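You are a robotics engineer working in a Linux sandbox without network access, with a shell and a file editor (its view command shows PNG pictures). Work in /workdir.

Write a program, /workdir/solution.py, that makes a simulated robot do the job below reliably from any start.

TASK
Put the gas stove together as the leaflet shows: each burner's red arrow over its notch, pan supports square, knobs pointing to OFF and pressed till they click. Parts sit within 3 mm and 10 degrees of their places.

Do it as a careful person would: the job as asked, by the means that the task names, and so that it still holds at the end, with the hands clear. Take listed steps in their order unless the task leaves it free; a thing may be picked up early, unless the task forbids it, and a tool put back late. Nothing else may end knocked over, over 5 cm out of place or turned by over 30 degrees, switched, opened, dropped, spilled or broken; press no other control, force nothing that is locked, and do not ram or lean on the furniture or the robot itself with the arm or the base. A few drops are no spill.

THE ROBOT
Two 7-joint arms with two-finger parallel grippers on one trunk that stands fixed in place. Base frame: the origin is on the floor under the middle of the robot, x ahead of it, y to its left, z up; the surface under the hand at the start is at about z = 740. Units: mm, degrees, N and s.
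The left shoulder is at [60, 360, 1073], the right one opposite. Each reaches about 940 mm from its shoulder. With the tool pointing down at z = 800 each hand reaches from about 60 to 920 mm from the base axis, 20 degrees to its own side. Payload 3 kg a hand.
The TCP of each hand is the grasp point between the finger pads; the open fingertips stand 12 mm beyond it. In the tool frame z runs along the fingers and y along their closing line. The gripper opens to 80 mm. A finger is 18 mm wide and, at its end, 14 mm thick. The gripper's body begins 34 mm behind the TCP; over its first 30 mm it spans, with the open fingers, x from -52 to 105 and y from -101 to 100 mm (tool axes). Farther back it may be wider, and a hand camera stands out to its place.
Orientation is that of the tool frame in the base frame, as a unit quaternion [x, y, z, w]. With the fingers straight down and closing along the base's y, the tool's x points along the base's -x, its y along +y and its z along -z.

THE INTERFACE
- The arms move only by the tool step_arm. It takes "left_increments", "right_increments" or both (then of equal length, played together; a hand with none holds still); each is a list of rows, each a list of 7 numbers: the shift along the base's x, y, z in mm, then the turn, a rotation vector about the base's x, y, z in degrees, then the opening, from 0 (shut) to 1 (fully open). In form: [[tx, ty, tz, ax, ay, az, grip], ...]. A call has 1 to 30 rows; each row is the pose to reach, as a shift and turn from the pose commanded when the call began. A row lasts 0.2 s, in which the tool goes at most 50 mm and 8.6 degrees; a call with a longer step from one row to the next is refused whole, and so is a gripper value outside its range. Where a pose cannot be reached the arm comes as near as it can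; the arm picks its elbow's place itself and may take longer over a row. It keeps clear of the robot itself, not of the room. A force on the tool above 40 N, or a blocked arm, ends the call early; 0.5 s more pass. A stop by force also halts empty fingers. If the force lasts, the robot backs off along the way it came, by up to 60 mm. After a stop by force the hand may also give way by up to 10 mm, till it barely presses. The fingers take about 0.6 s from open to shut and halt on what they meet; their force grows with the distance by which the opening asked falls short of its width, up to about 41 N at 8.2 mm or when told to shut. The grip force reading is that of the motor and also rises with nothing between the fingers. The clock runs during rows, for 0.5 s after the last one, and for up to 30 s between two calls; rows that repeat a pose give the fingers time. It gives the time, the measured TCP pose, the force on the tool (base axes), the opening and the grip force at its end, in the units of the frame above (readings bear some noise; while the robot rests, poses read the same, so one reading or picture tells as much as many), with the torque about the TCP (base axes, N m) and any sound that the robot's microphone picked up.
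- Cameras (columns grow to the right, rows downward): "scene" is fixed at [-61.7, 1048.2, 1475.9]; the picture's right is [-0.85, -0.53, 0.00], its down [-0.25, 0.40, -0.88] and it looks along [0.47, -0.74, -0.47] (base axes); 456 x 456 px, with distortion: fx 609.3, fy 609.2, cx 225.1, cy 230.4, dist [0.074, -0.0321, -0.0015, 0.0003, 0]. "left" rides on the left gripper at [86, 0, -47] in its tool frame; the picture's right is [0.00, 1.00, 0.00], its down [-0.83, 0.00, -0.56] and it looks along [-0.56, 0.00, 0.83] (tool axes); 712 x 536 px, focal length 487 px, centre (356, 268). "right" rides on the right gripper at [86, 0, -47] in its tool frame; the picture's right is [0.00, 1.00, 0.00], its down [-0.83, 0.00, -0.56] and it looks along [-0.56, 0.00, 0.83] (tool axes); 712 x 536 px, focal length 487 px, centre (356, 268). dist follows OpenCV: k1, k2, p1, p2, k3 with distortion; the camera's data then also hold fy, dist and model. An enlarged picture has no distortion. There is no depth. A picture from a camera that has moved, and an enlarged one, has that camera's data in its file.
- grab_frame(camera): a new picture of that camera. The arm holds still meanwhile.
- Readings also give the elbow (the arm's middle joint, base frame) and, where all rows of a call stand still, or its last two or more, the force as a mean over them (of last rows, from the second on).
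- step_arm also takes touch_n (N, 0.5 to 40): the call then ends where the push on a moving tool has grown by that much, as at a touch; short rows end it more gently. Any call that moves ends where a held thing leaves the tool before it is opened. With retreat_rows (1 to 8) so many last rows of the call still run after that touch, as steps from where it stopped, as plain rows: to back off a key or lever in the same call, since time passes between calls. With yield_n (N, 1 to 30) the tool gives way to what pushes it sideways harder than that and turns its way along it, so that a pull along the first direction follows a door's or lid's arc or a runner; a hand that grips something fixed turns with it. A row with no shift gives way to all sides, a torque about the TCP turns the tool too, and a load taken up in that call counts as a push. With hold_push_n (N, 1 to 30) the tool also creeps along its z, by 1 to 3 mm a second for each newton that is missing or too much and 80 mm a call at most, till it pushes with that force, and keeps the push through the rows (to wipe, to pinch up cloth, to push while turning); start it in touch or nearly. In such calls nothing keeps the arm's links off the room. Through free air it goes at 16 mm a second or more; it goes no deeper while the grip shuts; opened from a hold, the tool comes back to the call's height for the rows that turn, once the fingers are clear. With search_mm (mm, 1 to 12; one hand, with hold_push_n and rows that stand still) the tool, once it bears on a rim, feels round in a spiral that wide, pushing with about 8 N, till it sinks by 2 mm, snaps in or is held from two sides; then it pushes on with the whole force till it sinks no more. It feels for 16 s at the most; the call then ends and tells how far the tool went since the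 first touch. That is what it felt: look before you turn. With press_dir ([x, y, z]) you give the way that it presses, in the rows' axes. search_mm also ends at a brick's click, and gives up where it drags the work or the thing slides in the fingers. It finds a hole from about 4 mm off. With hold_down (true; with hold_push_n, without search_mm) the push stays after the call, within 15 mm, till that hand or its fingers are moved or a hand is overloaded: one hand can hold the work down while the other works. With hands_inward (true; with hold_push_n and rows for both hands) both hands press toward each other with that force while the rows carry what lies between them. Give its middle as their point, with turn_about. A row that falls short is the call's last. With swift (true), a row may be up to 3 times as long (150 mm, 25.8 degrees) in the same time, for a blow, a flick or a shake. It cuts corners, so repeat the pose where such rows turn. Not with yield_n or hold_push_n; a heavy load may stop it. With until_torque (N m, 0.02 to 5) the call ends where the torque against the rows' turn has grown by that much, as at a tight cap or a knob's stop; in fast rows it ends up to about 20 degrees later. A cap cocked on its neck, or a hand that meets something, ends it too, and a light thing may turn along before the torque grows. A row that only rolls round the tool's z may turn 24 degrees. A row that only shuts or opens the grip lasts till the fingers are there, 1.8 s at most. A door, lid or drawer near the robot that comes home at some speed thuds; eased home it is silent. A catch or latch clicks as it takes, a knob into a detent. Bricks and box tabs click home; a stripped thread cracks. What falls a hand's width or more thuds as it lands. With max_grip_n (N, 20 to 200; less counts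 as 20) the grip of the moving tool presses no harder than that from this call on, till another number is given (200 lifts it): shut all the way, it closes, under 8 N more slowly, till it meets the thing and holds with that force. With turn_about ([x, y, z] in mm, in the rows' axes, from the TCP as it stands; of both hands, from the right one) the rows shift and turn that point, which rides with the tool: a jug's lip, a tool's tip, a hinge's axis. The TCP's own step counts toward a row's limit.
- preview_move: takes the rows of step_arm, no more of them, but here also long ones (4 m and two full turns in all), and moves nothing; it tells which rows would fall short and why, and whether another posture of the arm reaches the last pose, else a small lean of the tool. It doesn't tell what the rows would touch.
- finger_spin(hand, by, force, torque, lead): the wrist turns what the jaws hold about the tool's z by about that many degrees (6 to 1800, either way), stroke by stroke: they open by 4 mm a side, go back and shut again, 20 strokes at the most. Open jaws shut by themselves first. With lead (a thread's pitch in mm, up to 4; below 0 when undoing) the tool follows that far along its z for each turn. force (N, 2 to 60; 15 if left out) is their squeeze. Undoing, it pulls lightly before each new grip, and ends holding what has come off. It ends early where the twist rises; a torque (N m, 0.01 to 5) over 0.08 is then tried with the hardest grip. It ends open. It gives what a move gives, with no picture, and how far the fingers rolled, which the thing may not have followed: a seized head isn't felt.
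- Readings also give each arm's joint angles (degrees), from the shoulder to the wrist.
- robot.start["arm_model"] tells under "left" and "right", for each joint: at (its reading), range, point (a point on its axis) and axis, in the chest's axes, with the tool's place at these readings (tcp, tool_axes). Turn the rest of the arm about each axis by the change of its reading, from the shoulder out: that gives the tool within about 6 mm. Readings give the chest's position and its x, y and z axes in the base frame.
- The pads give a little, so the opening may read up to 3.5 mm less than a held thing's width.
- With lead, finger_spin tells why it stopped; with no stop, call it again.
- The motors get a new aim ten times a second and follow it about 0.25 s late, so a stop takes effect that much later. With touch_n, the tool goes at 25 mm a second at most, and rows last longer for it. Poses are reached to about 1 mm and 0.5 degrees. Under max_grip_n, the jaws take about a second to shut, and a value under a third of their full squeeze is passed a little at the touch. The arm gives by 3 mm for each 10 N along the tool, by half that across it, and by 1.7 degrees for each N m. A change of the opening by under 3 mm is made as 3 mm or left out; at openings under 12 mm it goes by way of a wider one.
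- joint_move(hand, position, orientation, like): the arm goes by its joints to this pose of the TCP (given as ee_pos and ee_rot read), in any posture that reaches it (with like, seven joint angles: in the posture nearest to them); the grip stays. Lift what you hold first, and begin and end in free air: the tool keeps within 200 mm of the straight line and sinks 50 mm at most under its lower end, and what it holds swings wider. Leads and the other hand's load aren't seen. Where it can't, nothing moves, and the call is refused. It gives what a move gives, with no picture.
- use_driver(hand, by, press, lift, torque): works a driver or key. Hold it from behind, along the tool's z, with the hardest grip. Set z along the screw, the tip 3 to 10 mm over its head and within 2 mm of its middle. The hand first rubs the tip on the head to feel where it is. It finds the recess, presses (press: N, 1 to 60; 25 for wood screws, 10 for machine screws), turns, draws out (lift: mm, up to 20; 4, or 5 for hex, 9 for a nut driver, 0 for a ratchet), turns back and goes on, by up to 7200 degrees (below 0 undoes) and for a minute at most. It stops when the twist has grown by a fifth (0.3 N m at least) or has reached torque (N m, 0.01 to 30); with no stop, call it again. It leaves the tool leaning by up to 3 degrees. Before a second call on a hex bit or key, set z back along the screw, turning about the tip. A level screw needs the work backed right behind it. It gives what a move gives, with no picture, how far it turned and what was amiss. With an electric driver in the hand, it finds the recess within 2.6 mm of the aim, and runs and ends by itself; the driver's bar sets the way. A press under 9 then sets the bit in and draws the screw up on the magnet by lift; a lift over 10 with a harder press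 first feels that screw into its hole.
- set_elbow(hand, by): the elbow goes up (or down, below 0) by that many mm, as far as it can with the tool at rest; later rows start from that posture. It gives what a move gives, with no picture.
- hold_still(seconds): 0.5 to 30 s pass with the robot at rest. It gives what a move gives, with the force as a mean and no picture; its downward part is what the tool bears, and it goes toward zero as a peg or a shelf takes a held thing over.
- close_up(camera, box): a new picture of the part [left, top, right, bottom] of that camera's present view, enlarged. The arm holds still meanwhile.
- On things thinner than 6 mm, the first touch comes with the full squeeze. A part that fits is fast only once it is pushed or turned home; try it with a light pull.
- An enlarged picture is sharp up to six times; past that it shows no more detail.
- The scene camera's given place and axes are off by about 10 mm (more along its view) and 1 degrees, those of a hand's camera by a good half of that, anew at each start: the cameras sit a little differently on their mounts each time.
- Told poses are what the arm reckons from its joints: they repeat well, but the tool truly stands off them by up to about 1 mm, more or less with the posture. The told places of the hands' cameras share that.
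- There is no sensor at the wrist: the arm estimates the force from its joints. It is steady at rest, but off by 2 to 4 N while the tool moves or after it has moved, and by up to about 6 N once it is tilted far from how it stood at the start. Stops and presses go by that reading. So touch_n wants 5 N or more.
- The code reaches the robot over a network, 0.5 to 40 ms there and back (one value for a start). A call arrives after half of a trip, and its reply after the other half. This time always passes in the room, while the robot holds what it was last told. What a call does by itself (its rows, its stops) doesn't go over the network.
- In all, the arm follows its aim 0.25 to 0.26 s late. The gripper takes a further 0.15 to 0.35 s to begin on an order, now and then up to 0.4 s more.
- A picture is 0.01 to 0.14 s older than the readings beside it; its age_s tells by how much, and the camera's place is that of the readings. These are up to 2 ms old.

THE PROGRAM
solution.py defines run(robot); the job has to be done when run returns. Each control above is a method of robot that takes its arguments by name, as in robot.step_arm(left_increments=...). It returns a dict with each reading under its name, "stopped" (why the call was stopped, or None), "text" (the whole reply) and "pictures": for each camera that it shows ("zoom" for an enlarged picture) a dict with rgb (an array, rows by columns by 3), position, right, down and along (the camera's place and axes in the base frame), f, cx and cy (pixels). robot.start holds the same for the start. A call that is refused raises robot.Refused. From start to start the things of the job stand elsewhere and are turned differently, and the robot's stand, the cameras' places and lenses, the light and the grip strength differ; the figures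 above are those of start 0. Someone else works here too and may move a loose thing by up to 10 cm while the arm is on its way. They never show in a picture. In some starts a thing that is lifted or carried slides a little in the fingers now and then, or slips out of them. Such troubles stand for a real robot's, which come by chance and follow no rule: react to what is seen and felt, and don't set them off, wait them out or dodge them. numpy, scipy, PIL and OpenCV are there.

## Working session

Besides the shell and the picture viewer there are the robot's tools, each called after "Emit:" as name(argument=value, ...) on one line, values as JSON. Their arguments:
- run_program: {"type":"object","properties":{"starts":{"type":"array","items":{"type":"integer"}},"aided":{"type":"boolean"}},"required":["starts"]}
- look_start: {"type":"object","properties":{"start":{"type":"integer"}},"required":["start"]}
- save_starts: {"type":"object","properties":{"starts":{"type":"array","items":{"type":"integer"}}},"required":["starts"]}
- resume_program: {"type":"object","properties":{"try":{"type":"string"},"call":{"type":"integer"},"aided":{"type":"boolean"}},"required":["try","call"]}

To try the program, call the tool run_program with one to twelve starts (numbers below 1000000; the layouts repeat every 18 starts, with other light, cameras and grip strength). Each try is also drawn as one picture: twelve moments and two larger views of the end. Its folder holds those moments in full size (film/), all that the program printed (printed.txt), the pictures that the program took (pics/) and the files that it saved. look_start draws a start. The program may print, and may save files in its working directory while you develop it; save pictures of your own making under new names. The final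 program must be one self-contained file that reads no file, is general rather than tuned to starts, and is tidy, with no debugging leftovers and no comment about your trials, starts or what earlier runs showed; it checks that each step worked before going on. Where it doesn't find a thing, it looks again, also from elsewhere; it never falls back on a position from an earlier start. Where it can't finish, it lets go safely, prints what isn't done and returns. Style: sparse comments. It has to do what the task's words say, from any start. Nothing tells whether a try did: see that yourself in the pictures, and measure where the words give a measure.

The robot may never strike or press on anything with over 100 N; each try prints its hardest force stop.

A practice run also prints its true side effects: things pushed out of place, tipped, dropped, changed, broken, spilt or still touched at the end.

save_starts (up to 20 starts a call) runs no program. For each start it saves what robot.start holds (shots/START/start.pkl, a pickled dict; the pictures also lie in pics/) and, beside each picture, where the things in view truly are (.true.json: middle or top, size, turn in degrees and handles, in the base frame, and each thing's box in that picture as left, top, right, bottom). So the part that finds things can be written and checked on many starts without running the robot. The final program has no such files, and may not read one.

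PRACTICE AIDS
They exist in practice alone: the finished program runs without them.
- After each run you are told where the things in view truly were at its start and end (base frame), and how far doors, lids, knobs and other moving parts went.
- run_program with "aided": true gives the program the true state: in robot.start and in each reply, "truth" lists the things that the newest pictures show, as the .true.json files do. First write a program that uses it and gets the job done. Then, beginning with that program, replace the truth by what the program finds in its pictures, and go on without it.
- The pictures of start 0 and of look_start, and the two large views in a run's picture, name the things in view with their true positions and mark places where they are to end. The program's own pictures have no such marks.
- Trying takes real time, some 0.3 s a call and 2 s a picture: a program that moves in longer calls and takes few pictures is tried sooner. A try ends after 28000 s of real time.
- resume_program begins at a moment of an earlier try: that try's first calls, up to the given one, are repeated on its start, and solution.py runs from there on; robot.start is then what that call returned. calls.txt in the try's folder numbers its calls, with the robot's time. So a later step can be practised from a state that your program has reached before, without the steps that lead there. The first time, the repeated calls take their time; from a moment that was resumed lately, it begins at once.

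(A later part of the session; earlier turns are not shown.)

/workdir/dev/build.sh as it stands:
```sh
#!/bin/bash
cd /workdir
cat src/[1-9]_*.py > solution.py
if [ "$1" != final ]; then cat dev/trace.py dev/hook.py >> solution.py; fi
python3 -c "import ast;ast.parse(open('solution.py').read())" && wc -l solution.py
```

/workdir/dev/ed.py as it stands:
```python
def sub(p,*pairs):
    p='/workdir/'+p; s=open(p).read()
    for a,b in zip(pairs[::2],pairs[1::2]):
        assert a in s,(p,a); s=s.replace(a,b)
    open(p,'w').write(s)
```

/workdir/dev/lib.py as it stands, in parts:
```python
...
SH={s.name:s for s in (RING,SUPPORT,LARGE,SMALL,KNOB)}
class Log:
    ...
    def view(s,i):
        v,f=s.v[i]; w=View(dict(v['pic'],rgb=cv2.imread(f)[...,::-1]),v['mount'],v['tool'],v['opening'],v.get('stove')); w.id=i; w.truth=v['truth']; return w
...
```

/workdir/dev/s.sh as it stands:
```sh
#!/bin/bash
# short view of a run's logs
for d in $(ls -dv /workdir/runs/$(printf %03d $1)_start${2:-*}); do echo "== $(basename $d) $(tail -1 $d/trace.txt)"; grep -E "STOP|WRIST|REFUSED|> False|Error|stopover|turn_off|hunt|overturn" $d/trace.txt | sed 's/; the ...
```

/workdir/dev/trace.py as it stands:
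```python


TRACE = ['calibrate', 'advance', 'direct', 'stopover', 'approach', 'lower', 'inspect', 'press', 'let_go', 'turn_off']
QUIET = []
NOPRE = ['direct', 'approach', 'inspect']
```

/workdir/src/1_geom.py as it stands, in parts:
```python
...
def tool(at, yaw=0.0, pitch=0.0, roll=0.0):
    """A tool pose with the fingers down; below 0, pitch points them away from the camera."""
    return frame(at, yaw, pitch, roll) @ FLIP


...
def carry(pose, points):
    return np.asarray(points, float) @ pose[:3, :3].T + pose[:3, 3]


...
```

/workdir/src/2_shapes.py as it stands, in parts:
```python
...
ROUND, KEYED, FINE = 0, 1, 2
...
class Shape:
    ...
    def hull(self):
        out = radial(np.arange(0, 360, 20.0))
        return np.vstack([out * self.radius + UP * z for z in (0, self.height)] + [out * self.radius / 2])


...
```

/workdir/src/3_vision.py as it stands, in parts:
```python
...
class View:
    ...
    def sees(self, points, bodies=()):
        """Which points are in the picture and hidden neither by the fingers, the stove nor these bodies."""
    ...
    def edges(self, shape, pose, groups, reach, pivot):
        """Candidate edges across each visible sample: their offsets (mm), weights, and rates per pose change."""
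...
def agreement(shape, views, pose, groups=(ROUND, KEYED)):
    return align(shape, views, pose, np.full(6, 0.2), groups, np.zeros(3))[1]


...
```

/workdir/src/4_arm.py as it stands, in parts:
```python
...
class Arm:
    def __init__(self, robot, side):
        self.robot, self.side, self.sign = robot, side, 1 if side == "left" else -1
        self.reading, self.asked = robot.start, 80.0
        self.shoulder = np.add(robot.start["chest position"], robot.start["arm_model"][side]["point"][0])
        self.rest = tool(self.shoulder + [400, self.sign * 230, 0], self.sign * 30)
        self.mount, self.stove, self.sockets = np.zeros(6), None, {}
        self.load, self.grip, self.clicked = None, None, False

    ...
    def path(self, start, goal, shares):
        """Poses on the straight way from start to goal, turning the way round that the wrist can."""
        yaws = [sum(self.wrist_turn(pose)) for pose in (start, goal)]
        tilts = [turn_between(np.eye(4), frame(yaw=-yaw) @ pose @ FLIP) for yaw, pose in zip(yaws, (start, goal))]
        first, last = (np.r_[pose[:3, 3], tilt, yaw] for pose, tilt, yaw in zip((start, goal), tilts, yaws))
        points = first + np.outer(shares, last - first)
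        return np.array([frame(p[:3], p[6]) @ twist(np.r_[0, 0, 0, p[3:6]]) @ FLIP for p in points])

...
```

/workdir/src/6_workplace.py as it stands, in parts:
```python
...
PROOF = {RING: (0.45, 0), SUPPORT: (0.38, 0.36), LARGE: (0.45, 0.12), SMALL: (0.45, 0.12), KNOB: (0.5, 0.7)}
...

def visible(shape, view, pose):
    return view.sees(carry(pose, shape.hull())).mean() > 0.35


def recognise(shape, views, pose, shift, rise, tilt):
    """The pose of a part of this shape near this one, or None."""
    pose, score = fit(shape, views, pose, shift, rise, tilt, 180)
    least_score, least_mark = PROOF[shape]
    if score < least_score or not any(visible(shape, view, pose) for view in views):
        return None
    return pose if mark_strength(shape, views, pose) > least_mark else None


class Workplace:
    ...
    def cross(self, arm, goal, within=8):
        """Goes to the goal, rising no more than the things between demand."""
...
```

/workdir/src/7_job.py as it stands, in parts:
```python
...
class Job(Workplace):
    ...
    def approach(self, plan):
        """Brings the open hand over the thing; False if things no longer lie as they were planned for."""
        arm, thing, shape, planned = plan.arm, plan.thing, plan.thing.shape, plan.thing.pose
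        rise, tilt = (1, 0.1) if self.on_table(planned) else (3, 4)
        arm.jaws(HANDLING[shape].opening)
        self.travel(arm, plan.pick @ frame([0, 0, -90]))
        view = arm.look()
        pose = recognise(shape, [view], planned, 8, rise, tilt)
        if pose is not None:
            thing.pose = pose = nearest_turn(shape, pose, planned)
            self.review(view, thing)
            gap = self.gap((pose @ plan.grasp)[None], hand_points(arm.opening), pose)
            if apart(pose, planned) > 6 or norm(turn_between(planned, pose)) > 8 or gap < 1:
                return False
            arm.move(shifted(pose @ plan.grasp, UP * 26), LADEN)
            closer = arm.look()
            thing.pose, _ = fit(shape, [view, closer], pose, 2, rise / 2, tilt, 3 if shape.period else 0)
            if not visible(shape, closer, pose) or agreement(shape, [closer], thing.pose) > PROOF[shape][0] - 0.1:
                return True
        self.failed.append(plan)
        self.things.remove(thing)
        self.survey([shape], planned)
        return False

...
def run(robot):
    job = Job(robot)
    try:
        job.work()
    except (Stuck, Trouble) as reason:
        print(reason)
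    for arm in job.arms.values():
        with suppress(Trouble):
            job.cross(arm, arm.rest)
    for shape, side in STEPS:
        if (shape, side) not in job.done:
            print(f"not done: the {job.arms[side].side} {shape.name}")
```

```bash
cd /workdir && dev/s.sh 14; tail -40 runs/014_start24/trace.txt | cut -c1-200
```

```text
== 014_start5  588 455  END real 598s
 168 134   STOP row 10 (right hand): SLIP [534.8, -653.2, 839.7] 10.8 0.0 11
 194 152   STOP row 10 (right hand): SLIP [474.4, -658.2, 836.2] 10.8 0.0 11
== 014_start17  536 425  END real 559s
== 014_start18  532 445  END real 583s
 354 294   stopover knob[466.5 -79.0 739.7 y-146.8 l0.0] 1
 354 298   stopover -> plan(9.4 left knob[466.5 -79.0 739.7 y-146.8 l0.0] pick<466.5 -79.0 762.7 y-7 p-8 r-0> end<429.5 -229.6 763.1 y20 p-8 r-0>)
== 014_start24  577 457  END real 595s
 339 267    STOP row 5 (right hand): SLIP [700.1, -451.8, 908.1] 22.2 0.0 13
 362 285   STOP row 6 (right hand): SLIP [727.1, -551.7, 831.2] 22.2 0.0 6
== 014_start27  516 414  END real 536s
== 014_start28  526 415  END real 543s
== 014_start29  520 417  END real 537s
== 014_start30  538 429  END real 546s
== 014_start31  541 429  END real 559s
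== 014_start32  574 446  END real 576s
 144 112   approach -> False
drip ring: the fingers did not close on the drip ring
== 014_start33  578 441  END real 585s
 420 309   approach -> False
== 014_start34  605 483  END real 632s
 165 135   approach -> False
 285 221   STOP row 6 (right hand): SLIP [404.7, -468.7, 811.1] 11.5 57.0 6
 486 387   stopover knob[469.3 -289.0 739.5 y-163.8 l0.0] -1
 486 389   stopover -> plan(9.4 left knob[469.3 -289.0 739.5 y-163.8 l0.0] pick<469.3 -289.0 762.5 y-4 p-16 r-0> end<429.7 -210.0 762.9 y20 p-16 r0>)
 446 349  advance knob 1
 462 359    fit knob (V355 V359) [595.8 -67.0 811.9 y-0.1 l0.6] 0.63 c1.41 err [0.9 0.  1. ] y-0 tl0
 462 359   inspect -> True
 462 359   press left knob[595.8 -67.0 811.9 y-0.1 l0.6]
 463 360    shut 0.0 21.8
 469 363    feel short 3.7 lat [ 0.6 -0.7] F [0.9, -0.2, 9.5]  q [36, 40, 3, 94, -3, 46, -5]
 475 371    ['heard: snap'] [-7.2, 6.6, 27.5] [-2.1, -0.8, 0.0]
 477 373  advance knob 1
 482 381    fit knob (V377 V381) [595.8 -67.3 810.1 y-0.5 l0.6] 0.64 c1.40 err [ 1.  -0.3  0.2] y-0 tl0
 482 381   inspect -> True
 482 381  advance knob -1
 487 383   direct -> plan(4.3 right knob[475.8 -7.2 739.6 y-127.3 l0.0] pick<475.8 -7.2 762.6 y13 p0 r-0> end<594.8 -133.1 834.0 y140 p0 r0>)
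 493 387    fit knob (V387) [476.2 -7.4 738.5 y-128.4 l0.0] 0.67 c1.37 err [ 0.2  0.6 -1.4] y-0 tl0
 496 390    fit knob (V387 V390) [475.6 -7.7 740.0 y-128.6 l0.1] 0.64 c1.35 err [-0.4  0.3  0. ] y-1 tl0
 496 390    agree 0.73
 496 390   approach -> True
 499 392   feel short -0.3 lat [-0.  0.] F [-0.7, -1.0, 1.9]  q [28, 33, 11, 126, -15, 23, 40]
 500 393   shut 30.7 30.4
 502 394   lower right [594.8 -133.1 811.0 y-0.1 l0.0] ..
 513 400    fit knob (V400) [594.8 -132.8 837.2 y1.0 l2.1] 0.74 c0.53 err [ 0.1 -0.1  1.2] y1 tl0
 516 404    fit knob (V404) [594.6 -132.9 831.6 y0.4 l0.4] 0.73 c0.65 err [0.7 0.1 1.7] y1 tl2
 520 406    feel short 2.4 lat [ 0.2 -0.4] F [-2.1, -2.3, 7.0]  q [-3, 29, 26, 120, -27, 34, -96]
 520 406   lower -> True
 523 408  advance knob -1
 532 416    fit knob (V412 V416) [594.8 -133.1 812.2 y2.8 l1.1] 0.74 c1.30 err [-0.4 -0.1  1.2] y-0 tl0
 532 416   inspect -> True
 532 416   press right knob[594.8 -133.1 812.2 y2.8 l1.1]
 534 417    shut 0.0 23.3
 539 420    feel short 3.3 lat [0.1 0.1] F [-2.0, -1.7, 1.6] touch q [12, 25, 11, 121, -8, 35, -2]
 545 429    ['heard: snap'] [1.1, -0.7, 2.4] [-11.1, -6.2, 24.1]
 548 431  advance knob -1
 554 439    fit knob (V435 V439) [595.1 -133.0 810.6 y2.9 l0.9] 0.73 c1.29 err [-0.1 -0.   0.7] y-0 tl0
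 554 439   inspect -> True
 554 439  advance pan support -1
 560 447    fit pan support (V443 V447) [722.4 -228.0 810.6 y0.2 l0.1] 0.47 c0.49 err [0.4 0.  0.1] y0 tl0
 560 447   inspect -> True
 560 447  advance pan support 1
 572 456    fit pan support (V452 V456) [723.3 27.9 810.7 y-0.2 l0.2] 0.48 c0.46 err [ 0.2 -0.   0.2] y-0 tl0
 572 456   inspect -> True
 577 457  END real 595s
```

View /workdir/runs/014_start24/film.png

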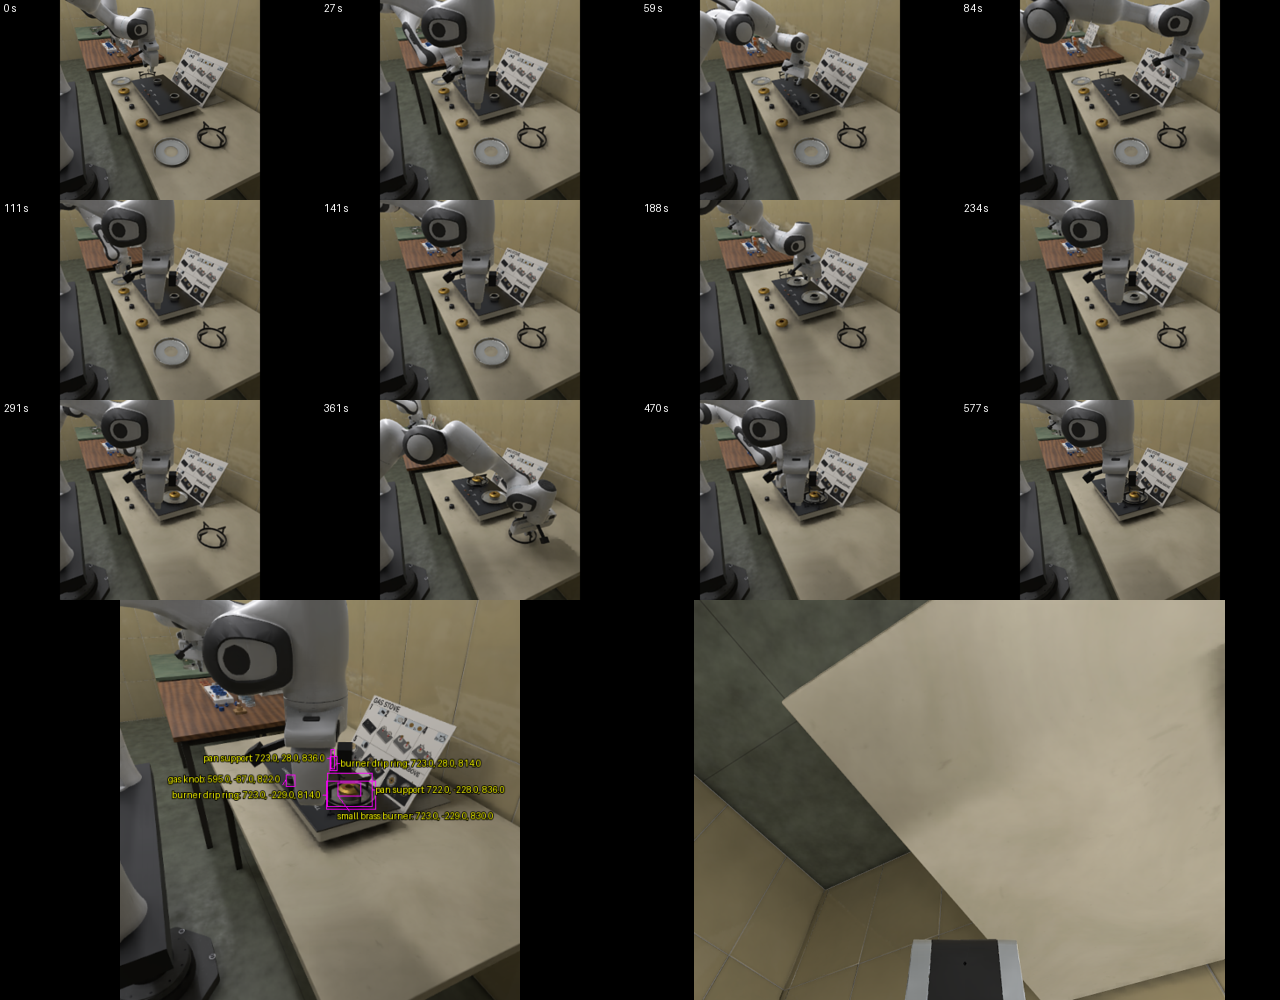

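```bash
cd /workdir && sed -n '/advance drip ring/,/advance large/p' runs/014_start32/trace.txt | cut -c1-220 | head -70; echo; sed -n '/advance drip ring -1/,/advance large/p' runs/014_start5/trace.txt | cut -c1-200 | head -50
```

```text
 103  88  advance drip ring 1
 103  89   direct -> plan(12.3 left drip ring[471.3 327.1 739.5 y-0.0 l0.0] pick<544.2 346.6 755.7 y-75 p-0 r0> end<713.0 47.3 822.5 y-30 p0 r-35>)
 110  93    fit drip ring (V93) [471.2 327.2 740.0 y-0.0 l0.1] 0.78  err [-0.8  0.2 -0. ] y0 tl0
 115  96    fit drip ring (V93 V96) [471.2 327.2 739.9 y-0.0 l0.2] 0.52  err [ 6.2 86.2 -0.1] y0 tl0
 115  96   approach -> True
 119  98   feel short 0.2 lat [0.1 0. ] F [0.6, -2.4, 1.3]  q [-1, 28, 2, 138, -2, 14, -72]
 120  99   shut 0.0 33.3
 120  99   let_go left False
 123 101  advance drip ring 1
 127 103   direct -> plan(12.3 right drip ring[471.2 327.2 739.9 y-0.0 l0.2] pick<405.8 289.5 756.1 y120 p0 r-0> end<633.0 47.4 822.4 y30 p0 r-35>)
 135 107    fit drip ring (V107) [466.3 341.7 739.5 y-0.0 l0.2] 0.07  err [  1.3 100.8  -0.5] y0 tl0
 144 112    fit drip ring (V112) [465.0 240.1 739.3 y-0.0 l0.0] 0.86  err [-0.  -0.9 -0.7] y0 tl0
 144 112   approach -> False
 144 112  advance drip ring 1
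 147 114   direct -> plan(10.6 right drip ring[465.0 240.1 739.3 y-0.0 l0.0] pick<411.6 293.5 755.5 y45 p-0 r-0> end<633.0 47.4 822.4 y30 p0 r-35>)
 153 117    fit drip ring (V117) [465.5 240.6 739.7 y-0.0 l0.1] 0.86  err [ 0.5 -0.4 -0.3] y0 tl0
 158 120    fit drip ring (V117 V120) [465.4 240.6 739.7 y-0.0 l0.1] 0.87  err [ 0.4 -0.4 -0.3] y0 tl0
 158 120    agree 0.90
 158 120   approach -> True
 162 122   feel short 0.0 lat [-0.4 -0.8] F [0.7, 0.1, -0.2]  q [48, 62, 20, 72, -22, 50, 27]
 163 123   shut 5.9 42.0
 166 124   lower right [673.1 -22.2 807.3 y-15.0 l0.0] ..
 173 129    fit drip ring (V129) [677.3 -21.7 841.0 y-12.6 l1.9] 0.75  err [ 1.2 -0.5 -0. ] y0 tl2
 178 135    fit drip ring (V135) [673.3 -21.3 835.3 y-14.6 l0.1] 0.76  err [ 1.3 -0.4 -0.7] y0 tl0
 186 140    feel short 0.8 lat [ 0.2 -0.7] F [0.3, 0.3, 0.7]  q [44, 51, -2, 78, -33, 66, 34]
 186 140   lower -> True
 190 143  advance drip ring 1
 202 152    fit drip ring (V148 V152) [671.4 -23.3 808.0 y-15.4 l0.1] 0.69  err [-0.6 -0.2  0. ] y0 tl0
 202 152   inspect -> True
 202 152  advance drip ring -1
 206 154   direct -> plan(9.8 right drip ring[483.4 -528.6 739.5 y-0.0 l0.0] pick<502.9 -601.5 755.7 y15 p0 r0> end<693.8 -355.9 822.8 y15 p0 r35>)
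 210 158    fit drip ring (V158) [483.5 -527.6 739.3 y-0.0 l0.1] 0.73  err [ 0.5  0.4 -0.7] y0 tl0
 216 161    fit drip ring (V158 V161) [483.5 -527.7 739.4 y-0.0 l0.1] 0.76  err [ 0.5  0.3 -0.6] y0 tl0
 216 161    agree 0.80
 216 161   approach -> True
 219 163   feel short -0.2 lat [-0.1 -0.3] F [0.8, -0.1, 1.9]  q [-5, 32, -20, 132, 32, 20, -66]
 220 164   shut 5.9 43.3
 223 165   lower right [673.0 -278.3 807.7 y-0.0 l0.0] ..
 228 169    fit drip ring (V169) [675.1 -276.8 844.6 y-1.5 l2.1] 0.73  err [ 0.1  1.  -0.4] y0 tl2
 231 172    fit drip ring (V172) [673.4 -278.4 835.9 y-0.5 l0.2] 0.70  err [ 0.4  1.6 -1.1] y0 tl0
 235 174    feel short -0.3 lat [0.4 0.5] F [-0.8, -0.6, 0.2]  q [-1, 42, -8, 94, 39, 66, -47]
 235 174   lower -> True
 239 177  advance drip ring -1
 245 185    fit drip ring (V181 V185) [672.6 -279.0 807.8 y-0.1 l0.3] 0.71  err [ 0.6  0.  -0.2] y0 tl0
 245 185   inspect -> True
 245 185  advance large burner 1

 145 121  advance drip ring -1
 150 123   direct -> plan(10.6 right drip ring[494.5 -585.6 739.3 y-0.1 l0.0] pick<532.1 -651.0 755.6 y30 p-0 r-0> end<712.5 -347.5 822.6 y30 p0 r35>)
 155 127    fit drip ring (V127) [494.9 -584.5 739.5 y-0.1 l0.1] 0.81  err [-0.1  0.5 -0.5] y0 tl0
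 160 130    fit drip ring (V127 V130) [494.8 -584.4 739.5 y-0.1 l0.2] 0.80  err [-0.2  0.6 -0.5] y0 tl0
 160 130    agree 0.84
 160 130   approach -> True
 164 132   feel short 1.1 lat [-0.4  0.6] F [0.2, 0.1, -0.1]  q [-22, 34, -8, 124, 13, 23, -70]
 165 133   shut 5.6 25.6
 168 134   STOP stopped in row 10 (right hand): the held thing left the tool; the commanded pose is now the measured one [534.8, -653.2, 839.7] 10.8 0.0 11
 168 134   let_go right True
 174 140    fit drip ring (V140) [495.6 -581.3 738.2 y-0.1 l0.0] 0.72  err [-0.4 -0.3 -1.8] y0 tl0
 174 140    fit drip ring (V140) [725.4 -590.3 739.7 y-0.1 l0.0] 0.36  err [229.4  -9.3  -0.3] y0 tl0
 174 140    fit small burner (V140) [442.7 -367.5 739.7 y97.2 l0.0] 0.91 c0.32 err [-0.3  0.5 -0.3] y0 tl0
 174 140    fit pan support (V140) [725.9 -578.2 739.3 y-31.6 l0.0] 0.87 c0.76 err [-0.1 -0.2 -0.2] y0 tl0
 174 140  advance drip ring -1
 174 141   direct -> plan(10.9 right drip ring[495.6 -581.3 738.2 y-0.1 l0.0] pick<475.9 -654.2 754.4 y-15 p0 r-0> end<651.6 -355.3 822.6 y-15 p0 r35>)
 182 145    fit drip ring (V145) [495.6 -580.9 739.6 y-0.1 l0.0] 0.82  err [-0.4  0.1 -0.4] y0 tl0
 186 148    fit drip ring (V145 V148) [495.6 -580.9 739.7 y-0.1 l0.0] 0.85  err [-0.4  0.1 -0.3] y0 tl0
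 186 148    agree 0.91
 186 148   approach -> True
 190 150   feel short -0.6 lat [0.2 0.2] F [1.1, 2.1, 0.0]  q [-29, 30, -5, 133, 8, 17, -26]
 191 151   shut 6.3 25.8
 194 152   STOP stopped in row 10 (right hand): the held thing left the tool; the commanded pose is now the measured one [474.4, -658.2, 836.2] 10.8 0.0 11
 194 152   let_go right True
 199 158    fit drip ring (V158) [493.6 -587.3 738.1 y-0.1 l0.0] 0.71  err [-0.4  0.7 -1.9] y0 tl0
 199 158    fit drip ring (V158) [724.7 -590.1 739.8 y-0.1 l0.0] 0.37  err [230.7  -2.   -0.2] y0 tl0
 199 158    fit small burner (V158) [443.0 -367.2 739.8 y97.2 l0.0] 0.92 c0.32 err [-0.   0.8 -0.2] y0 tl0
 199 158    fit pan support (V158) [726.0 -577.8 739.6 y-31.7 l0.0] 0.86 c0.75 err [-0.   0.2  0.1] y0 tl0
 199 158  advance drip ring -1
 199 159   direct -> plan(11.1 right drip ring[493.6 -587.3 738.1 y-0.1 l0.0] pick<473.9 -660.2 754.3 y-15 p0 r-0> end<651.6 -355.3 822.6 y-15 p0 r35>)
 207 163    fit drip ring (V163) [493.5 -587.4 739.8 y-0.1 l0.0] 0.82  err [-0.5  0.6 -0.2] y0 tl0
 212 166    fit drip ring (V163 V166) [493.4 -587.4 739.8 y-0.1 l0.0] 0.84  err [-0.6  0.6 -0.2] y0 tl0
 212 166    agree 0.91
 212 166   approach -> True
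 216 168   feel short -0.2 lat [0.5 0.2] F [0.8, 0.1, 0.7]  q [-44, 30, 7, 132, -12, 18, -12]
 217 169   shut 6.3 25.7
 219 170   lower right [672.5 -277.8 807.5 y-0.1 l0.0] ..
 226 175    fit drip ring (V175) [672.0 -276.9 841.1 y0.2 l1.8] 0.75  err [-0.   1.   0.1] y0 tl2
 232 181    fit drip ring (V181) [672.8 -277.7 835.1 y-0.2 l0.2] 0.75  err [0.8 0.4 0.1] y0 tl0
 235 183    feel short -0.4 lat [-0.7  0.1] F [0.0, 0.6, -0.9]  q [-44, 37, 40, 121, 24, 28, -16]
 235 183   lower -> True
 240 186  advance drip ring -1
 246 194    fit drip ring (V190 V194) [672.0 -278.1 807.5 y-0.1 l0.1] 0.77  err [-0.  -0.1 -0.5] y0 tl0
 246 194   inspect -> True
 246 194  advance large burner 1
```

```bash
cd /workdir/dev && cat > t7.py <<'E'
from lib import *
import multiprocessing as mp
def one(d):
    r,s=d
    L=Log('%d.%d'%(r,s)); out=[]
    for f in L.fits:
        if f['a'][:1]==(2,) and len(f['views'])==2 and f['shape'] in SH:
            sh=SH[f['shape']]; v=L.view(f['views'][1])
            n=len(v.edges(sh,f['pose'],[ROUND,KEYED],1,np.zeros(3))[0])
            out.append((sh.name,r,s,round(v.sees(carry(f['pose'],sh.hull())).mean(),2),n,round(agreement(sh,[v],f['pose']),2)))
    return out
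ds=[(int(os.path.basename(d)[:3]),int(d.split('start')[1])) for d in glob.glob('../runs/01[34]_start*')]
R=sum(mp.Pool(4).map(one,ds),[])
for n in SH:
    a=[r for r in R if r[0]==n]; print(n,len(a)); print('  low share',sorted(a,key=lambda r:r[3])[:5]); print('  low agr',sorted(a,key=lambda r:r[5])[:5])
E
nproc; python3 t7.py | sed 's/np.float64//g'
```

```text
2
drip ring 54
  low share [('drip ring', 14, 32, (0.35), 112, 0.06), ('drip ring', 14, 17, (0.37), 123, 0.85), ('drip ring', 13, 22, (0.39), 115, 0.85), ('drip ring', 13, 20, (0.39), 113, 0.92), ('drip ring', 14, 27, (0.39), 121, 0.86)]
  low agr [('drip ring', 14, 34, (0.56), 163, 0.05), ('drip ring', 14, 32, (0.35), 112, 0.06), ('drip ring', 13, 23, (0.46), 133, 0.07), ('drip ring', 14, 34, (0.5), 156, 0.76), ('drip ring', 14, 28, (0.46), 148, 0.76)]
pan support 52
  low share [('pan support', 13, 21, (0.81), 285, 0.68), ('pan support', 13, 22, (0.83), 288, 0.67), ('pan support', 14, 18, (0.83), 284, 0.75), ('pan support', 14, 34, (0.83), 295, 0.79), ('pan support', 13, 18, (0.83), 277, 0.75)]
  low agr [('pan support', 13, 6, (0.87), 294, 0.05), ('pan support', 13, 26, (0.89), 288, 0.07), ('pan support', 14, 31, (0.96), 347, 0.59), ('pan support', 14, 27, (0.94), 334, 0.66), ('pan support', 13, 22, (0.83), 288, 0.67)]
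large burner 26
  low share [('large burner', 14, 5, (0.89), 175, 0.89), ('large burner', 13, 20, (0.89), 167, 0.88), ('large burner', 13, 20, (0.91), 167, 0.89), ('large burner', 14, 29, (0.91), 142, 0.88), ('large burner', 14, 27, (0.91), 167, 0.88)]
  low agr [('large burner', 13, 22, (0.94), 169, 0.08), ('large burner', 13, 21, (0.93), 170, 0.81), ('large burner', 13, 26, (0.93), 173, 0.82), ('large burner', 14, 34, (0.93), 172, 0.83), ('large burner', 14, 32, (0.93), 145, 0.83)]
small burner 26
  low share [('small burner', 13, 20, (0.94), 173, 0.86), ('small burner', 13, 16, (0.96), 176, 0.79), ('small burner', 14, 30, (0.98), 176, 0.86), ('small burner', 13, 26, (1.0), 168, 0.86), ('small burner', 13, 22, (1.0), 168, 0.82)]
  low agr [('small burner', 13, 24, (1.0), 164, 0.06), ('small burner', 13, 6, (1.0), 180, 0.76), ('small burner', 13, 16, (0.96), 176, 0.79), ('small burner', 14, 34, (1.0), 180, 0.8), ('small burner', 14, 18, (1.0), 179, 0.81)]
knob 64
  low share [('knob', 14, 17, (0.13), 16, 0.0), ('knob', 13, 22, (0.94), 118, 0.8), ('knob', 13, 26, (1.0), 114, 0.72), ('knob', 13, 26, (1.0), 115, 0.74), ('knob', 13, 22, (1.0), 112, 0.81)]
  low agr [('knob', 14, 17, (0.13), 16, 0.0), ('knob', 13, 25, (1.0), 115, 0.04), ('knob', 13, 21, (1.0), 112, 0.08), ('knob', 14, 33, (1.0), 115, 0.09), ('knob', 13, 17, (1.0), 114, 0.23)]
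```

```bash
cd /workdir && python3 - <<'E'
import sys; sys.path.insert(0,'dev')
from ed import sub
sub('src/6_workplace.py','''def visible(shape, view, pose):
    return view.sees(carry(pose, shape.hull())).mean() > 0.35
''','''def share_shown(shape, view, pose):
    return view.sees(carry(pose, shape.hull())).mean()
''','not any(visible(shape, view, pose) for view in views)','max(share_shown(shape, view, pose) for view in views) < 0.35')
sub('src/7_job.py','''            if not visible(shape, closer, pose) or agreement(shape, [closer], thing.pose) > PROOF[shape][0] - 0.1:
''','''            if share_shown(shape, closer, pose) < 0.22 or agreement(shape, [closer], thing.pose) > 0.38:
''','''            job.cross(arm, arm.rest)
''','''            job.cross(arm, arm.home)
''')
sub('src/4_arm.py','''        self.rest = tool(''','''        self.home = self.pose
        self.rest = tool(''')
E
for f in runs/01[234]_start*; do t=$f/trace.txt; [ -f $t ] || t=$f/printed.txt; grep -B3 "left the tool" $t | grep -E "left the tool|shut|direct ->" | sed "s|^|$(basename $f) |; s/the held thing left the tool; the commanded pose is now the measured one//" | cut -c1-150; done
```

```text
012_start11  113  79    shut 6.2 44.5
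012_start11  115  80    STOP stopped in row 6 (left hand):  [574.2, 318.1, 795.6] 0.0 80.0 11
012_start11  180 131    shut 5.3 43.6
012_start11  183 132    STOP stopped in row 11 (right hand):  [485.5, -713.1, 843.9] 11.5 0.0 11
012_start14  295 215    shut 4.3 24.0
012_start14  298 217    STOP stopped in row 4 (left hand):  [766.8, 222.0, 914.5] 0.0 77.7 5
012_start4  473 339    shut 31.0 36.0
012_start4  475 340    STOP stopped in row 6 (right hand):  [593.1, -230.9, 876.7] 44.4 0.0 6
012_start6  197 142    shut 31.3 30.0
012_start6  201 144    STOP stopped in row 4 (left hand):  [476.8, 83.2, 871.3] 0.0 11.5 4
012_start7  117  79    shut 6.3 29.5
012_start7  118  80    STOP stopped in row 6 (right hand):  [424.4, 274.2, 796.8] 79.9 0.0 11
012_start7  194 134    shut 5.9 29.9
012_start7  199 137    STOP stopped in row 4 (right hand):  [572.8, -673.0, 858.9] 79.9 0.0 15
012_start7  340 244    shut 4.1 29.8
012_start7  342 245    STOP stopped in row 5 (left hand):  [687.2, 257.5, 826.0] 0.0 78.1 6
012_start7  361 262    shut 4.1 29.4
012_start7  364 264    STOP stopped in row 3 (left hand):  [685.5, 257.2, 877.6] 0.0 78.1 5
013_start20  210 173    shut 31.1 37.9
013_start20  211 174    STOP stopped in row 5 (right hand):  [460.0, -36.3, 806.6] 80.1 0.0 6
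013_start24  545 460    shut 30.7 29.9
013_start24  547 461    STOP stopped in row 5 (left hand):  [595.4, -66.7, 872.1] 0.0 0.0 6
013_start24  592 498    shut 30.7 29.6
013_start24  593 499    STOP stopped in row 5 (right hand):  [593.7, -67.1, 870.4] 11.8 0.0 6
013_start24  638 534    shut 30.3 29.8
013_start24  640 535    STOP stopped in row 5 (right hand):  [593.8, -67.5, 872.1] 11.8 0.0 6
013_start24  685 570    shut 30.3 29.7
013_start24  687 571    STOP stopped in row 5 (right hand):  [593.8, -66.7, 872.1] 11.8 0.0 6
013_start24  755 636    shut 30.7 29.8
013_start24  756 637    STOP stopped in row 5 (left hand):  [594.1, -67.1, 871.9] 0.0 11.8 6
013_start24  797 671    shut 30.3 29.9
013_start24  798 672    STOP stopped in row 5 (right hand):  [593.3, -65.7, 871.0] 11.8 0.0 6
013_start24  844 707    shut 30.3 29.8
013_start24  846 708    STOP stopped in row 5 (right hand):  [593.5, -67.9, 870.1] 11.8 0.0 6
013_start24  891 743    shut 30.7 30.5
013_start24  892 744    STOP stopped in row 5 (right hand):  [593.3, -67.3, 870.5] 11.8 19.6 6
013_start6  114  99    shut 6.2 30.1
013_start6  115 100    STOP stopped in row 7 (left hand):  [565.7, 366.7, 806.0] 0.0 80.0 11
014_start24  335 264   shut 4.1 29.7
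014_start24  339 267    STOP stopped in row 5 (right hand):  [700.1, -451.8, 908.1] 22.2 0.0 13
014_start24  360 284   shut 4.1 29.8
014_start24  362 285   STOP stopped in row 6 (right hand):  [727.1, -551.7, 831.2] 22.2 0.0 6
014_start34  283 220   shut 67.0 39.6
014_start34  285 221   STOP stopped in row 6 (right hand):  [404.7, -468.7, 811.1] 11.5 57.0 6
014_start5  165 133   shut 5.6 25.6
014_start5  168 134   STOP stopped in row 10 (right hand):  [534.8, -653.2, 839.7] 10.8 0.0 11
014_start5  191 151   shut 6.3 25.8
014_start5  194 152   STOP stopped in row 10 (right hand):  [474.4, -658.2, 836.2] 10.8 0.0 11
```

```bash
cd /workdir && dev/build.sh && cat > dev/chk.py <<'E'
# checks the last truth that each aided run logged (per thing, newest sighting)
import sys,glob,pickle,os,numpy as np
def wrap(a,p=360): return (a+p/2)%p-p/2
for d in sorted(glob.glob('/workdir/runs/%03d_start*'%int(sys.argv[1])),key=lambda d:int(d.split('start')[1])):
    print(os.path.basename(d), sorted(os.listdir(d)))
    break
E
python3 dev/chk.py 14
```

```text
1352 solution.py
014_start5 ['calls.txt', 'film', 'film.png', 'log.pkl', 'pics', 'printed.txt', 'solution.py', 'trace.txt']
```

Emit:
run_program(starts=[35,36,37,38,39,40,41,42,43,44,45,46], aided=true)

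```text
start 35: the program ran to its end; ended at 603 s after 475 calls; force stops 0; side effects: none; picture: runs/015_start35/film.png
truly, at the start (base frame, mm): burner drip ring middle [502.0, 264.0, 746.0], turned -110.0 degrees; large brass burner middle [447.0, 48.0, 754.0], turned 87.0 degrees; pan support middle [733.0, 301.0, 765.0], turned 65.0 degrees; burner drip ring middle [520.0, -526.0, 746.0], turned -153.0 degrees; small brass burner middle [437.0, -303.0, 754.0], turned -58.0 degrees; pan support middle [755.0, -574.0, 765.0], turned 161.0 degrees; gas knob middle [421.0, -108.0, 752.0], turned 96.0 degrees; gas knob middle [469.0, -173.0, 752.0], turned 107.0 degrees; gas stove middle [652.0, -150.0, 784.0], turned -90.0 degrees
truly, at the end (base frame, mm): burner drip ring middle [673.0, -22.0, 814.0], turned -94.0 degrees; large brass burner middle [673.0, -22.0, 830.0], turned -90.0 degrees; pan support middle [674.0, -22.0, 836.0], turned 91.0 degrees; burner drip ring middle [673.0, -277.0, 814.0], turned -152.0 degrees; small brass burner middle [674.0, -278.0, 830.0], turned -90.0 degrees; pan support middle [673.0, -278.0, 836.0], turned 180.0 degrees; gas knob middle [545.0, -117.0, 822.0], turned -91.0 degrees; gas knob middle [545.0, -183.0, 822.0], turned -90.0 degrees; gas stove middle [652.0, -150.0, 784.0], turned -90.0 degrees
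knob: the fingers did not close on the knob

start 36: the program ran to its end; ended at 562 s after 465 calls; force stops 0; side effects: none; picture: runs/015_start36/film.png
truly, at the start (base frame, mm): burner drip ring middle [537.0, 312.0, 746.0], turned 48.0 degrees; large brass burner middle [421.0, 36.0, 754.0], turned -175.0 degrees; pan support middle [802.0, 285.0, 765.0], turned 158.0 degrees; burner drip ring middle [501.0, -533.0, 746.0], turned 46.0 degrees; small brass burner middle [429.0, -334.0, 754.0], turned -79.0 degrees; pan support middle [806.0, -512.0, 765.0], turned -77.0 degrees; gas knob middle [445.0, -168.0, 752.0], turned 60.0 degrees; gas knob middle [466.0, -80.0, 752.0], turned 124.0 degrees; gas stove middle [652.0, -150.0, 784.0], turned -90.0 degrees
truly, at the end (base frame, mm): burner drip ring middle [673.0, -22.0, 814.0], turned 48.0 degrees; large brass burner middle [673.0, -22.0, 830.0], turned -90.0 degrees; pan support middle [673.0, -22.0, 836.0], turned -180.0 degrees; burner drip ring middle [673.0, -277.0, 814.0], turned 47.0 degrees; small brass burner middle [673.0, -278.0, 830.0], turned -90.0 degrees; pan support middle [673.0, -279.0, 836.0], turned -90.0 degrees; gas knob middle [545.0, -117.0, 822.0], turned -88.0 degrees; gas knob middle [545.0, -183.0, 822.0], turned -93.0 degrees; gas stove middle [652.0, -150.0, 784.0], turned -90.0 degrees

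start 37: the program ran to its end; ended at 527 s after 422 calls; force stops 0; side effects: none; picture: runs/015_start37/film.png
truly, at the start (base frame, mm): burner drip ring middle [525.0, 309.0, 746.0], turned -37.0 degrees; large brass burner middle [422.0, 55.0, 754.0], turned -11.0 degrees; pan support middle [782.0, 279.0, 765.0], turned 140.0 degrees; burner drip ring middle [508.0, -593.0, 746.0], turned 124.0 degrees; small brass burner middle [415.0, -329.0, 754.0], turned 65.0 degrees; pan support middle [777.0, -509.0, 765.0], turned -146.0 degrees; gas knob middle [399.0, -224.0, 752.0], turned 22.0 degrees; gas knob middle [439.0, -64.0, 752.0], turned -32.0 degrees; gas stove middle [652.0, -100.0, 784.0], turned -90.0 degrees; stove leaflet middle [942.0, -65.0, 873.0], turned -95.0 degrees
truly, at the end (base frame, mm): burner drip ring middle [673.0, 27.0, 814.0], turned -38.0 degrees; large brass burner middle [674.0, 28.0, 830.0], turned -90.0 degrees; pan support middle [673.0, 28.0, 836.0], turned 180.0 degrees; burner drip ring middle [672.0, -228.0, 814.0], turned 125.0 degrees; small brass burner middle [673.0, -228.0, 830.0], turned -90.0 degrees; pan support middle [672.0, -227.0, 836.0], turned -180.0 degrees; gas knob middle [545.0, -133.0, 822.0], turned -91.0 degrees; gas knob middle [545.0, -67.0, 822.0], turned -91.0 degrees; gas stove middle [652.0, -100.0, 784.0], turned -90.0 degrees; stove leaflet middle [942.0, -65.0, 873.0], turned -95.0 degrees

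start 38: the program ran to its end; ended at 516 s after 410 calls; force stops 0; side effects: none; picture: runs/015_start38/film.png
truly, at the start (base frame, mm): burner drip ring middle [506.0, 205.0, 746.0], turned -89.0 degrees; large brass burner middle [449.0, -61.0, 754.0], turned -162.0 degrees; pan support middle [772.0, 219.0, 765.0], turned -21.0 degrees; burner drip ring middle [628.0, -639.0, 746.0], turned -87.0 degrees; small brass burner middle [479.0, -381.0, 754.0], turned -126.0 degrees; pan support middle [921.0, -599.0, 765.0], turned -91.0 degrees; gas knob middle [460.0, -257.0, 752.0], turned -104.0 degrees; gas knob middle [636.0, -510.0, 752.0], turned -36.0 degrees; gas stove middle [702.0, -200.0, 784.0], turned -90.0 degrees
truly, at the end (base frame, mm): burner drip ring middle [723.0, -72.0, 814.0], turned -104.0 degrees; large brass burner middle [724.0, -72.0, 830.0], turned -90.0 degrees; pan support middle [723.0, -73.0, 836.0], turned 0.0 degrees; burner drip ring middle [723.0, -329.0, 814.0], turned -87.0 degrees; small brass burner middle [724.0, -328.0, 830.0], turned -90.0 degrees; pan support middle [723.0, -327.0, 836.0], turned 0.0 degrees; gas knob middle [595.0, -167.0, 822.0], turned -91.0 degrees; gas knob middle [595.0, -233.0, 822.0], turned -91.0 degrees; gas stove middle [702.0, -200.0, 784.0], turned -90.0 degrees

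start 39: the program ran to its end; ended at 524 s after 417 calls; force stops 0; side effects: none; picture: runs/015_start39/film.png
truly, at the start (base frame, mm): burner drip ring middle [572.0, 285.0, 746.0], turned 123.0 degrees; large brass burner middle [497.0, 61.0, 754.0], turned -161.0 degrees; pan support middle [864.0, 332.0, 765.0], turned 76.0 degrees; burner drip ring middle [590.0, -600.0, 746.0], turned 89.0 degrees; small brass burner middle [467.0, -257.0, 754.0], turned 167.0 degrees; pan support middle [845.0, -483.0, 765.0], turned -133.0 degrees; gas knob middle [550.0, -133.0, 752.0], turned 173.0 degrees; gas knob middle [559.0, -225.0, 752.0], turned -8.0 degrees; gas stove middle [752.0, -100.0, 784.0], turned -90.0 degrees
truly, at the end (base frame, mm): burner drip ring middle [773.0, 28.0, 814.0], turned 123.0 degrees; large brass burner middle [773.0, 27.0, 830.0], turned -90.0 degrees; pan support middle [773.0, 28.0, 836.0], turned 90.0 degrees; burner drip ring middle [772.0, -229.0, 814.0], turned 90.0 degrees; small brass burner middle [773.0, -228.0, 830.0], turned -90.0 degrees; pan support middle [774.0, -229.0, 836.0], turned -90.0 degrees; gas knob middle [645.0, -67.0, 822.0], turned -92.0 degrees; gas knob middle [645.0, -133.0, 822.0], turned -89.0 degrees; gas stove middle [752.0, -100.0, 784.0], turned -90.0 degrees

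start 40: the program ran to its end; ended at 518 s after 416 calls; force stops 0; side effects: none; picture: runs/015_start40/film.png
truly, at the start (base frame, mm): burner drip ring middle [586.0, 213.0, 746.0], turned 167.0 degrees; large brass burner middle [470.0, -25.0, 754.0], turned -125.0 degrees; pan support middle [795.0, 161.0, 765.0], turned 13.0 degrees; burner drip ring middle [501.0, -648.0, 746.0], turned -14.0 degrees; small brass burner middle [497.0, -411.0, 754.0], turned -9.0 degrees; pan support middle [727.0, -666.0, 765.0], turned 90.0 degrees; gas knob middle [468.0, -148.0, 752.0], turned 42.0 degrees; gas knob middle [499.0, -330.0, 752.0], turned -133.0 degrees; gas stove middle [702.0, -200.0, 784.0], turned -90.0 degrees
truly, at the end (base frame, mm): burner drip ring middle [723.0, -71.0, 814.0], turned 166.0 degrees; large brass burner middle [723.0, -72.0, 830.0], turned -89.0 degrees; pan support middle [723.0, -72.0, 836.0], turned 0.0 degrees; burner drip ring middle [724.0, -328.0, 814.0], turned -15.0 degrees; small brass burner middle [724.0, -328.0, 830.0], turned -91.0 degrees; pan support middle [724.0, -329.0, 836.0], turned 90.0 degrees; gas knob middle [595.0, -167.0, 822.0], turned -90.0 degrees; gas knob middle [595.0, -233.0, 822.0], turned -88.0 degrees; gas stove middle [702.0, -200.0, 784.0], turned -90.0 degrees

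start 41: the program ran to its end; ended at 552 s after 438 calls; force stops 0; side effects: none; picture: runs/015_start41/film.png
truly, at the start (base frame, mm): burner drip ring middle [498.0, 258.0, 746.0], turned -71.0 degrees; large brass burner middle [427.0, 50.0, 754.0], turned -52.0 degrees; pan support middle [735.0, 217.0, 765.0], turned -113.0 degrees; burner drip ring middle [495.0, -585.0, 746.0], turned -93.0 degrees; small brass burner middle [443.0, -368.0, 754.0], turned -173.0 degrees; pan support middle [726.0, -578.0, 765.0], turned 148.0 degrees; gas knob middle [427.0, -162.0, 752.0], turned 121.0 degrees; gas knob middle [454.0, -278.0, 752.0], turned 55.0 degrees; gas stove middle [652.0, -150.0, 784.0], turned -90.0 degrees
truly, at the end (base frame, mm): burner drip ring middle [672.0, -22.0, 814.0], turned -56.0 degrees; large brass burner middle [673.0, -21.0, 830.0], turned -90.0 degrees; pan support middle [673.0, -22.0, 836.0], turned -90.0 degrees; burner drip ring middle [673.0, -278.0, 814.0], turned -93.0 degrees; small brass burner middle [673.0, -278.0, 830.0], turned -90.0 degrees; pan support middle [673.0, -279.0, 836.0], turned 180.0 degrees; gas knob middle [545.0, -117.0, 822.0], turned -90.0 degrees; gas knob middle [545.0, -183.0, 822.0], turned -89.0 degrees; gas stove middle [652.0, -150.0, 784.0], turned -90.0 degrees

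start 42: the program ran to its end; ended at 565 s after 440 calls; force stops 0; side effects: none; picture: runs/015_start42/film.png
truly, at the start (base frame, mm): burner drip ring middle [511.0, 311.0, 746.0], turned -78.0 degrees; large brass burner middle [485.0, 108.0, 754.0], turned -57.0 degrees; pan support middle [746.0, 304.0, 765.0], turned -120.0 degrees; burner drip ring middle [532.0, -543.0, 746.0], turned -36.0 degrees; small brass burner middle [477.0, -305.0, 754.0], turned 111.0 degrees; pan support middle [754.0, -551.0, 765.0], turned -3.0 degrees; gas knob middle [476.0, -8.0, 752.0], turned 142.0 degrees; gas knob middle [476.0, -115.0, 752.0], turned 105.0 degrees; gas stove middle [702.0, -100.0, 784.0], turned -90.0 degrees
truly, at the end (base frame, mm): burner drip ring middle [723.0, 28.0, 814.0], turned -49.0 degrees; large brass burner middle [724.0, 27.0, 830.0], turned -90.0 degrees; pan support middle [722.0, 28.0, 836.0], turned -90.0 degrees; burner drip ring middle [722.0, -227.0, 814.0], turned -38.0 degrees; small brass burner middle [724.0, -228.0, 830.0], turned -90.0 degrees; pan support middle [723.0, -227.0, 836.0], turned 0.0 degrees; gas knob middle [595.0, -133.0, 822.0], turned -91.0 degrees; gas knob middle [595.0, -67.0, 822.0], turned -90.0 degrees; gas stove middle [702.0, -100.0, 784.0], turned -90.0 degrees

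start 43: the program ran to its end; ended at 515 s after 398 calls; force stops 0; side effects: stove large on the floor; picture: runs/015_start43/film.png
truly, at the start (base frame, mm): burner drip ring middle [492.0, 236.0, 746.0], turned 93.0 degrees; large brass burner middle [472.0, 39.0, 754.0], turned -141.0 degrees; pan support middle [725.0, 233.0, 765.0], turned -33.0 degrees; burner drip ring middle [522.0, -645.0, 746.0], turned -90.0 degrees; small brass burner middle [486.0, -440.0, 754.0], turned -36.0 degrees; pan support middle [855.0, -658.0, 765.0], turned -69.0 degrees; gas knob middle [469.0, -184.0, 752.0], turned 177.0 degrees; gas knob middle [497.0, -115.0, 752.0], turned 179.0 degrees; gas stove middle [702.0, -200.0, 784.0], turned -90.0 degrees
truly, at the end (base frame, mm): burner drip ring middle [723.0, -73.0, 814.0], turned 152.0 degrees; large brass burner middle [819.0, -675.0, 14.0], turned 27.0 degrees; pan support middle [725.0, 233.0, 765.0], turned -33.0 degrees; burner drip ring middle [722.0, -328.0, 814.0], turned -90.0 degrees; small brass burner middle [486.0, -440.0, 754.0], turned -36.0 degrees; pan support middle [855.0, -658.0, 765.0], turned -69.0 degrees; gas knob middle [469.0, -184.0, 752.0], turned 177.0 degrees; gas knob middle [497.0, -115.0, 752.0], turned 179.0 degrees; gas stove middle [702.0, -200.0, 784.0], turned -90.0 degrees
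large burner: it slipped from the right hand
no loose large burner was found
not done: the left large burner
not done: the right small burner
not done: the left pan support
not done: the right pan support
not done: the left knob
not done: the right knob

start 44: the program ran to its end; ended at 544 s after 431 calls; force stops 0; side effects: none; picture: runs/015_start44/film.png
truly, at the start (base frame, mm): burner drip ring middle [522.0, 249.0, 746.0], turned -175.0 degrees; large brass burner middle [429.0, 11.0, 754.0], turned -79.0 degrees; pan support middle [860.0, 219.0, 765.0], turned -17.0 degrees; burner drip ring middle [443.0, -522.0, 746.0], turned -90.0 degrees; small brass burner middle [455.0, -273.0, 754.0], turned -173.0 degrees; pan support middle [664.0, -612.0, 765.0], turned 82.0 degrees; gas knob middle [373.0, -165.0, 752.0], turned 126.0 degrees; gas knob middle [441.0, -155.0, 752.0], turned 73.0 degrees; gas stove middle [652.0, -150.0, 784.0], turned -90.0 degrees
truly, at the end (base frame, mm): burner drip ring middle [674.0, -22.0, 814.0], turned -175.0 degrees; large brass burner middle [673.0, -21.0, 830.0], turned -90.0 degrees; pan support middle [673.0, -23.0, 836.0], turned 0.0 degrees; burner drip ring middle [672.0, -279.0, 814.0], turned -90.0 degrees; small brass burner middle [674.0, -278.0, 830.0], turned -90.0 degrees; pan support middle [673.0, -278.0, 836.0], turned 90.0 degrees; gas knob middle [545.0, -117.0, 822.0], turned -90.0 degrees; gas knob middle [545.0, -183.0, 822.0], turned -90.0 degrees; gas stove middle [652.0, -150.0, 784.0], turned -90.0 degrees

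start 45: the program ran to its end; ended at 530 s after 426 calls; force stops 0; side effects: none; picture: runs/015_start45/film.png
truly, at the start (base frame, mm): burner drip ring middle [566.0, 303.0, 746.0], turned -79.0 degrees; large brass burner middle [514.0, 91.0, 754.0], turned 52.0 degrees; pan support middle [784.0, 274.0, 765.0], turned 59.0 degrees; burner drip ring middle [673.0, -520.0, 746.0], turned -64.0 degrees; small brass burner middle [513.0, -300.0, 754.0], turned 171.0 degrees; pan support middle [912.0, -546.0, 765.0], turned 24.0 degrees; gas knob middle [557.0, -158.0, 752.0], turned 27.0 degrees; gas knob middle [522.0, -54.0, 752.0], turned 66.0 degrees; gas stove middle [752.0, -100.0, 784.0], turned -90.0 degrees
truly, at the end (base frame, mm): burner drip ring middle [773.0, 28.0, 814.0], turned -80.0 degrees; large brass burner middle [774.0, 28.0, 830.0], turned -90.0 degrees; pan support middle [773.0, 28.0, 836.0], turned 90.0 degrees; burner drip ring middle [773.0, -228.0, 814.0], turned -63.0 degrees; small brass burner middle [773.0, -228.0, 830.0], turned -90.0 degrees; pan support middle [773.0, -229.0, 836.0], turned 90.0 degrees; gas knob middle [645.0, -133.0, 822.0], turned -91.0 degrees; gas knob middle [645.0, -67.0, 822.0], turned -89.0 degrees; gas stove middle [752.0, -100.0, 784.0], turned -90.0 degrees

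start 46: the program ran to its end; ended at 528 s after 412 calls; force stops 0; side effects: none; picture: runs/015_start46/film.png
truly, at the start (base frame, mm): burner drip ring middle [495.0, 322.0, 746.0], turned -134.0 degrees; large brass burner middle [392.0, 49.0, 754.0], turned 47.0 degrees; pan support middle [727.0, 225.0, 765.0], turned -14.0 degrees; burner drip ring middle [465.0, -542.0, 746.0], turned -103.0 degrees; small brass burner middle [429.0, -360.0, 754.0], turned -143.0 degrees; pan support middle [687.0, -531.0, 765.0], turned -79.0 degrees; gas knob middle [418.0, -46.0, 752.0], turned -87.0 degrees; gas knob middle [459.0, -268.0, 752.0], turned -126.0 degrees; gas stove middle [652.0, -150.0, 784.0], turned -90.0 degrees; stove leaflet middle [942.0, -141.0, 873.0], turned -87.0 degrees
truly, at the end (base frame, mm): burner drip ring middle [672.0, -21.0, 814.0], turned -106.0 degrees; large brass burner middle [673.0, -23.0, 830.0], turned -90.0 degrees; pan support middle [673.0, -22.0, 836.0], turned 0.0 degrees; burner drip ring middle [672.0, -278.0, 814.0], turned -102.0 degrees; small brass burner middle [673.0, -278.0, 830.0], turned -90.0 degrees; pan support middle [673.0, -279.0, 836.0], turned -90.0 degrees; gas knob middle [545.0, -117.0, 822.0], turned -90.0 degrees; gas knob middle [545.0, -183.0, 822.0], turned -90.0 degrees; gas stove middle [652.0, -150.0, 784.0], turned -90.0 degrees; stove leaflet middle [942.0, -141.0, 873.0], turned -87.0 degrees
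```

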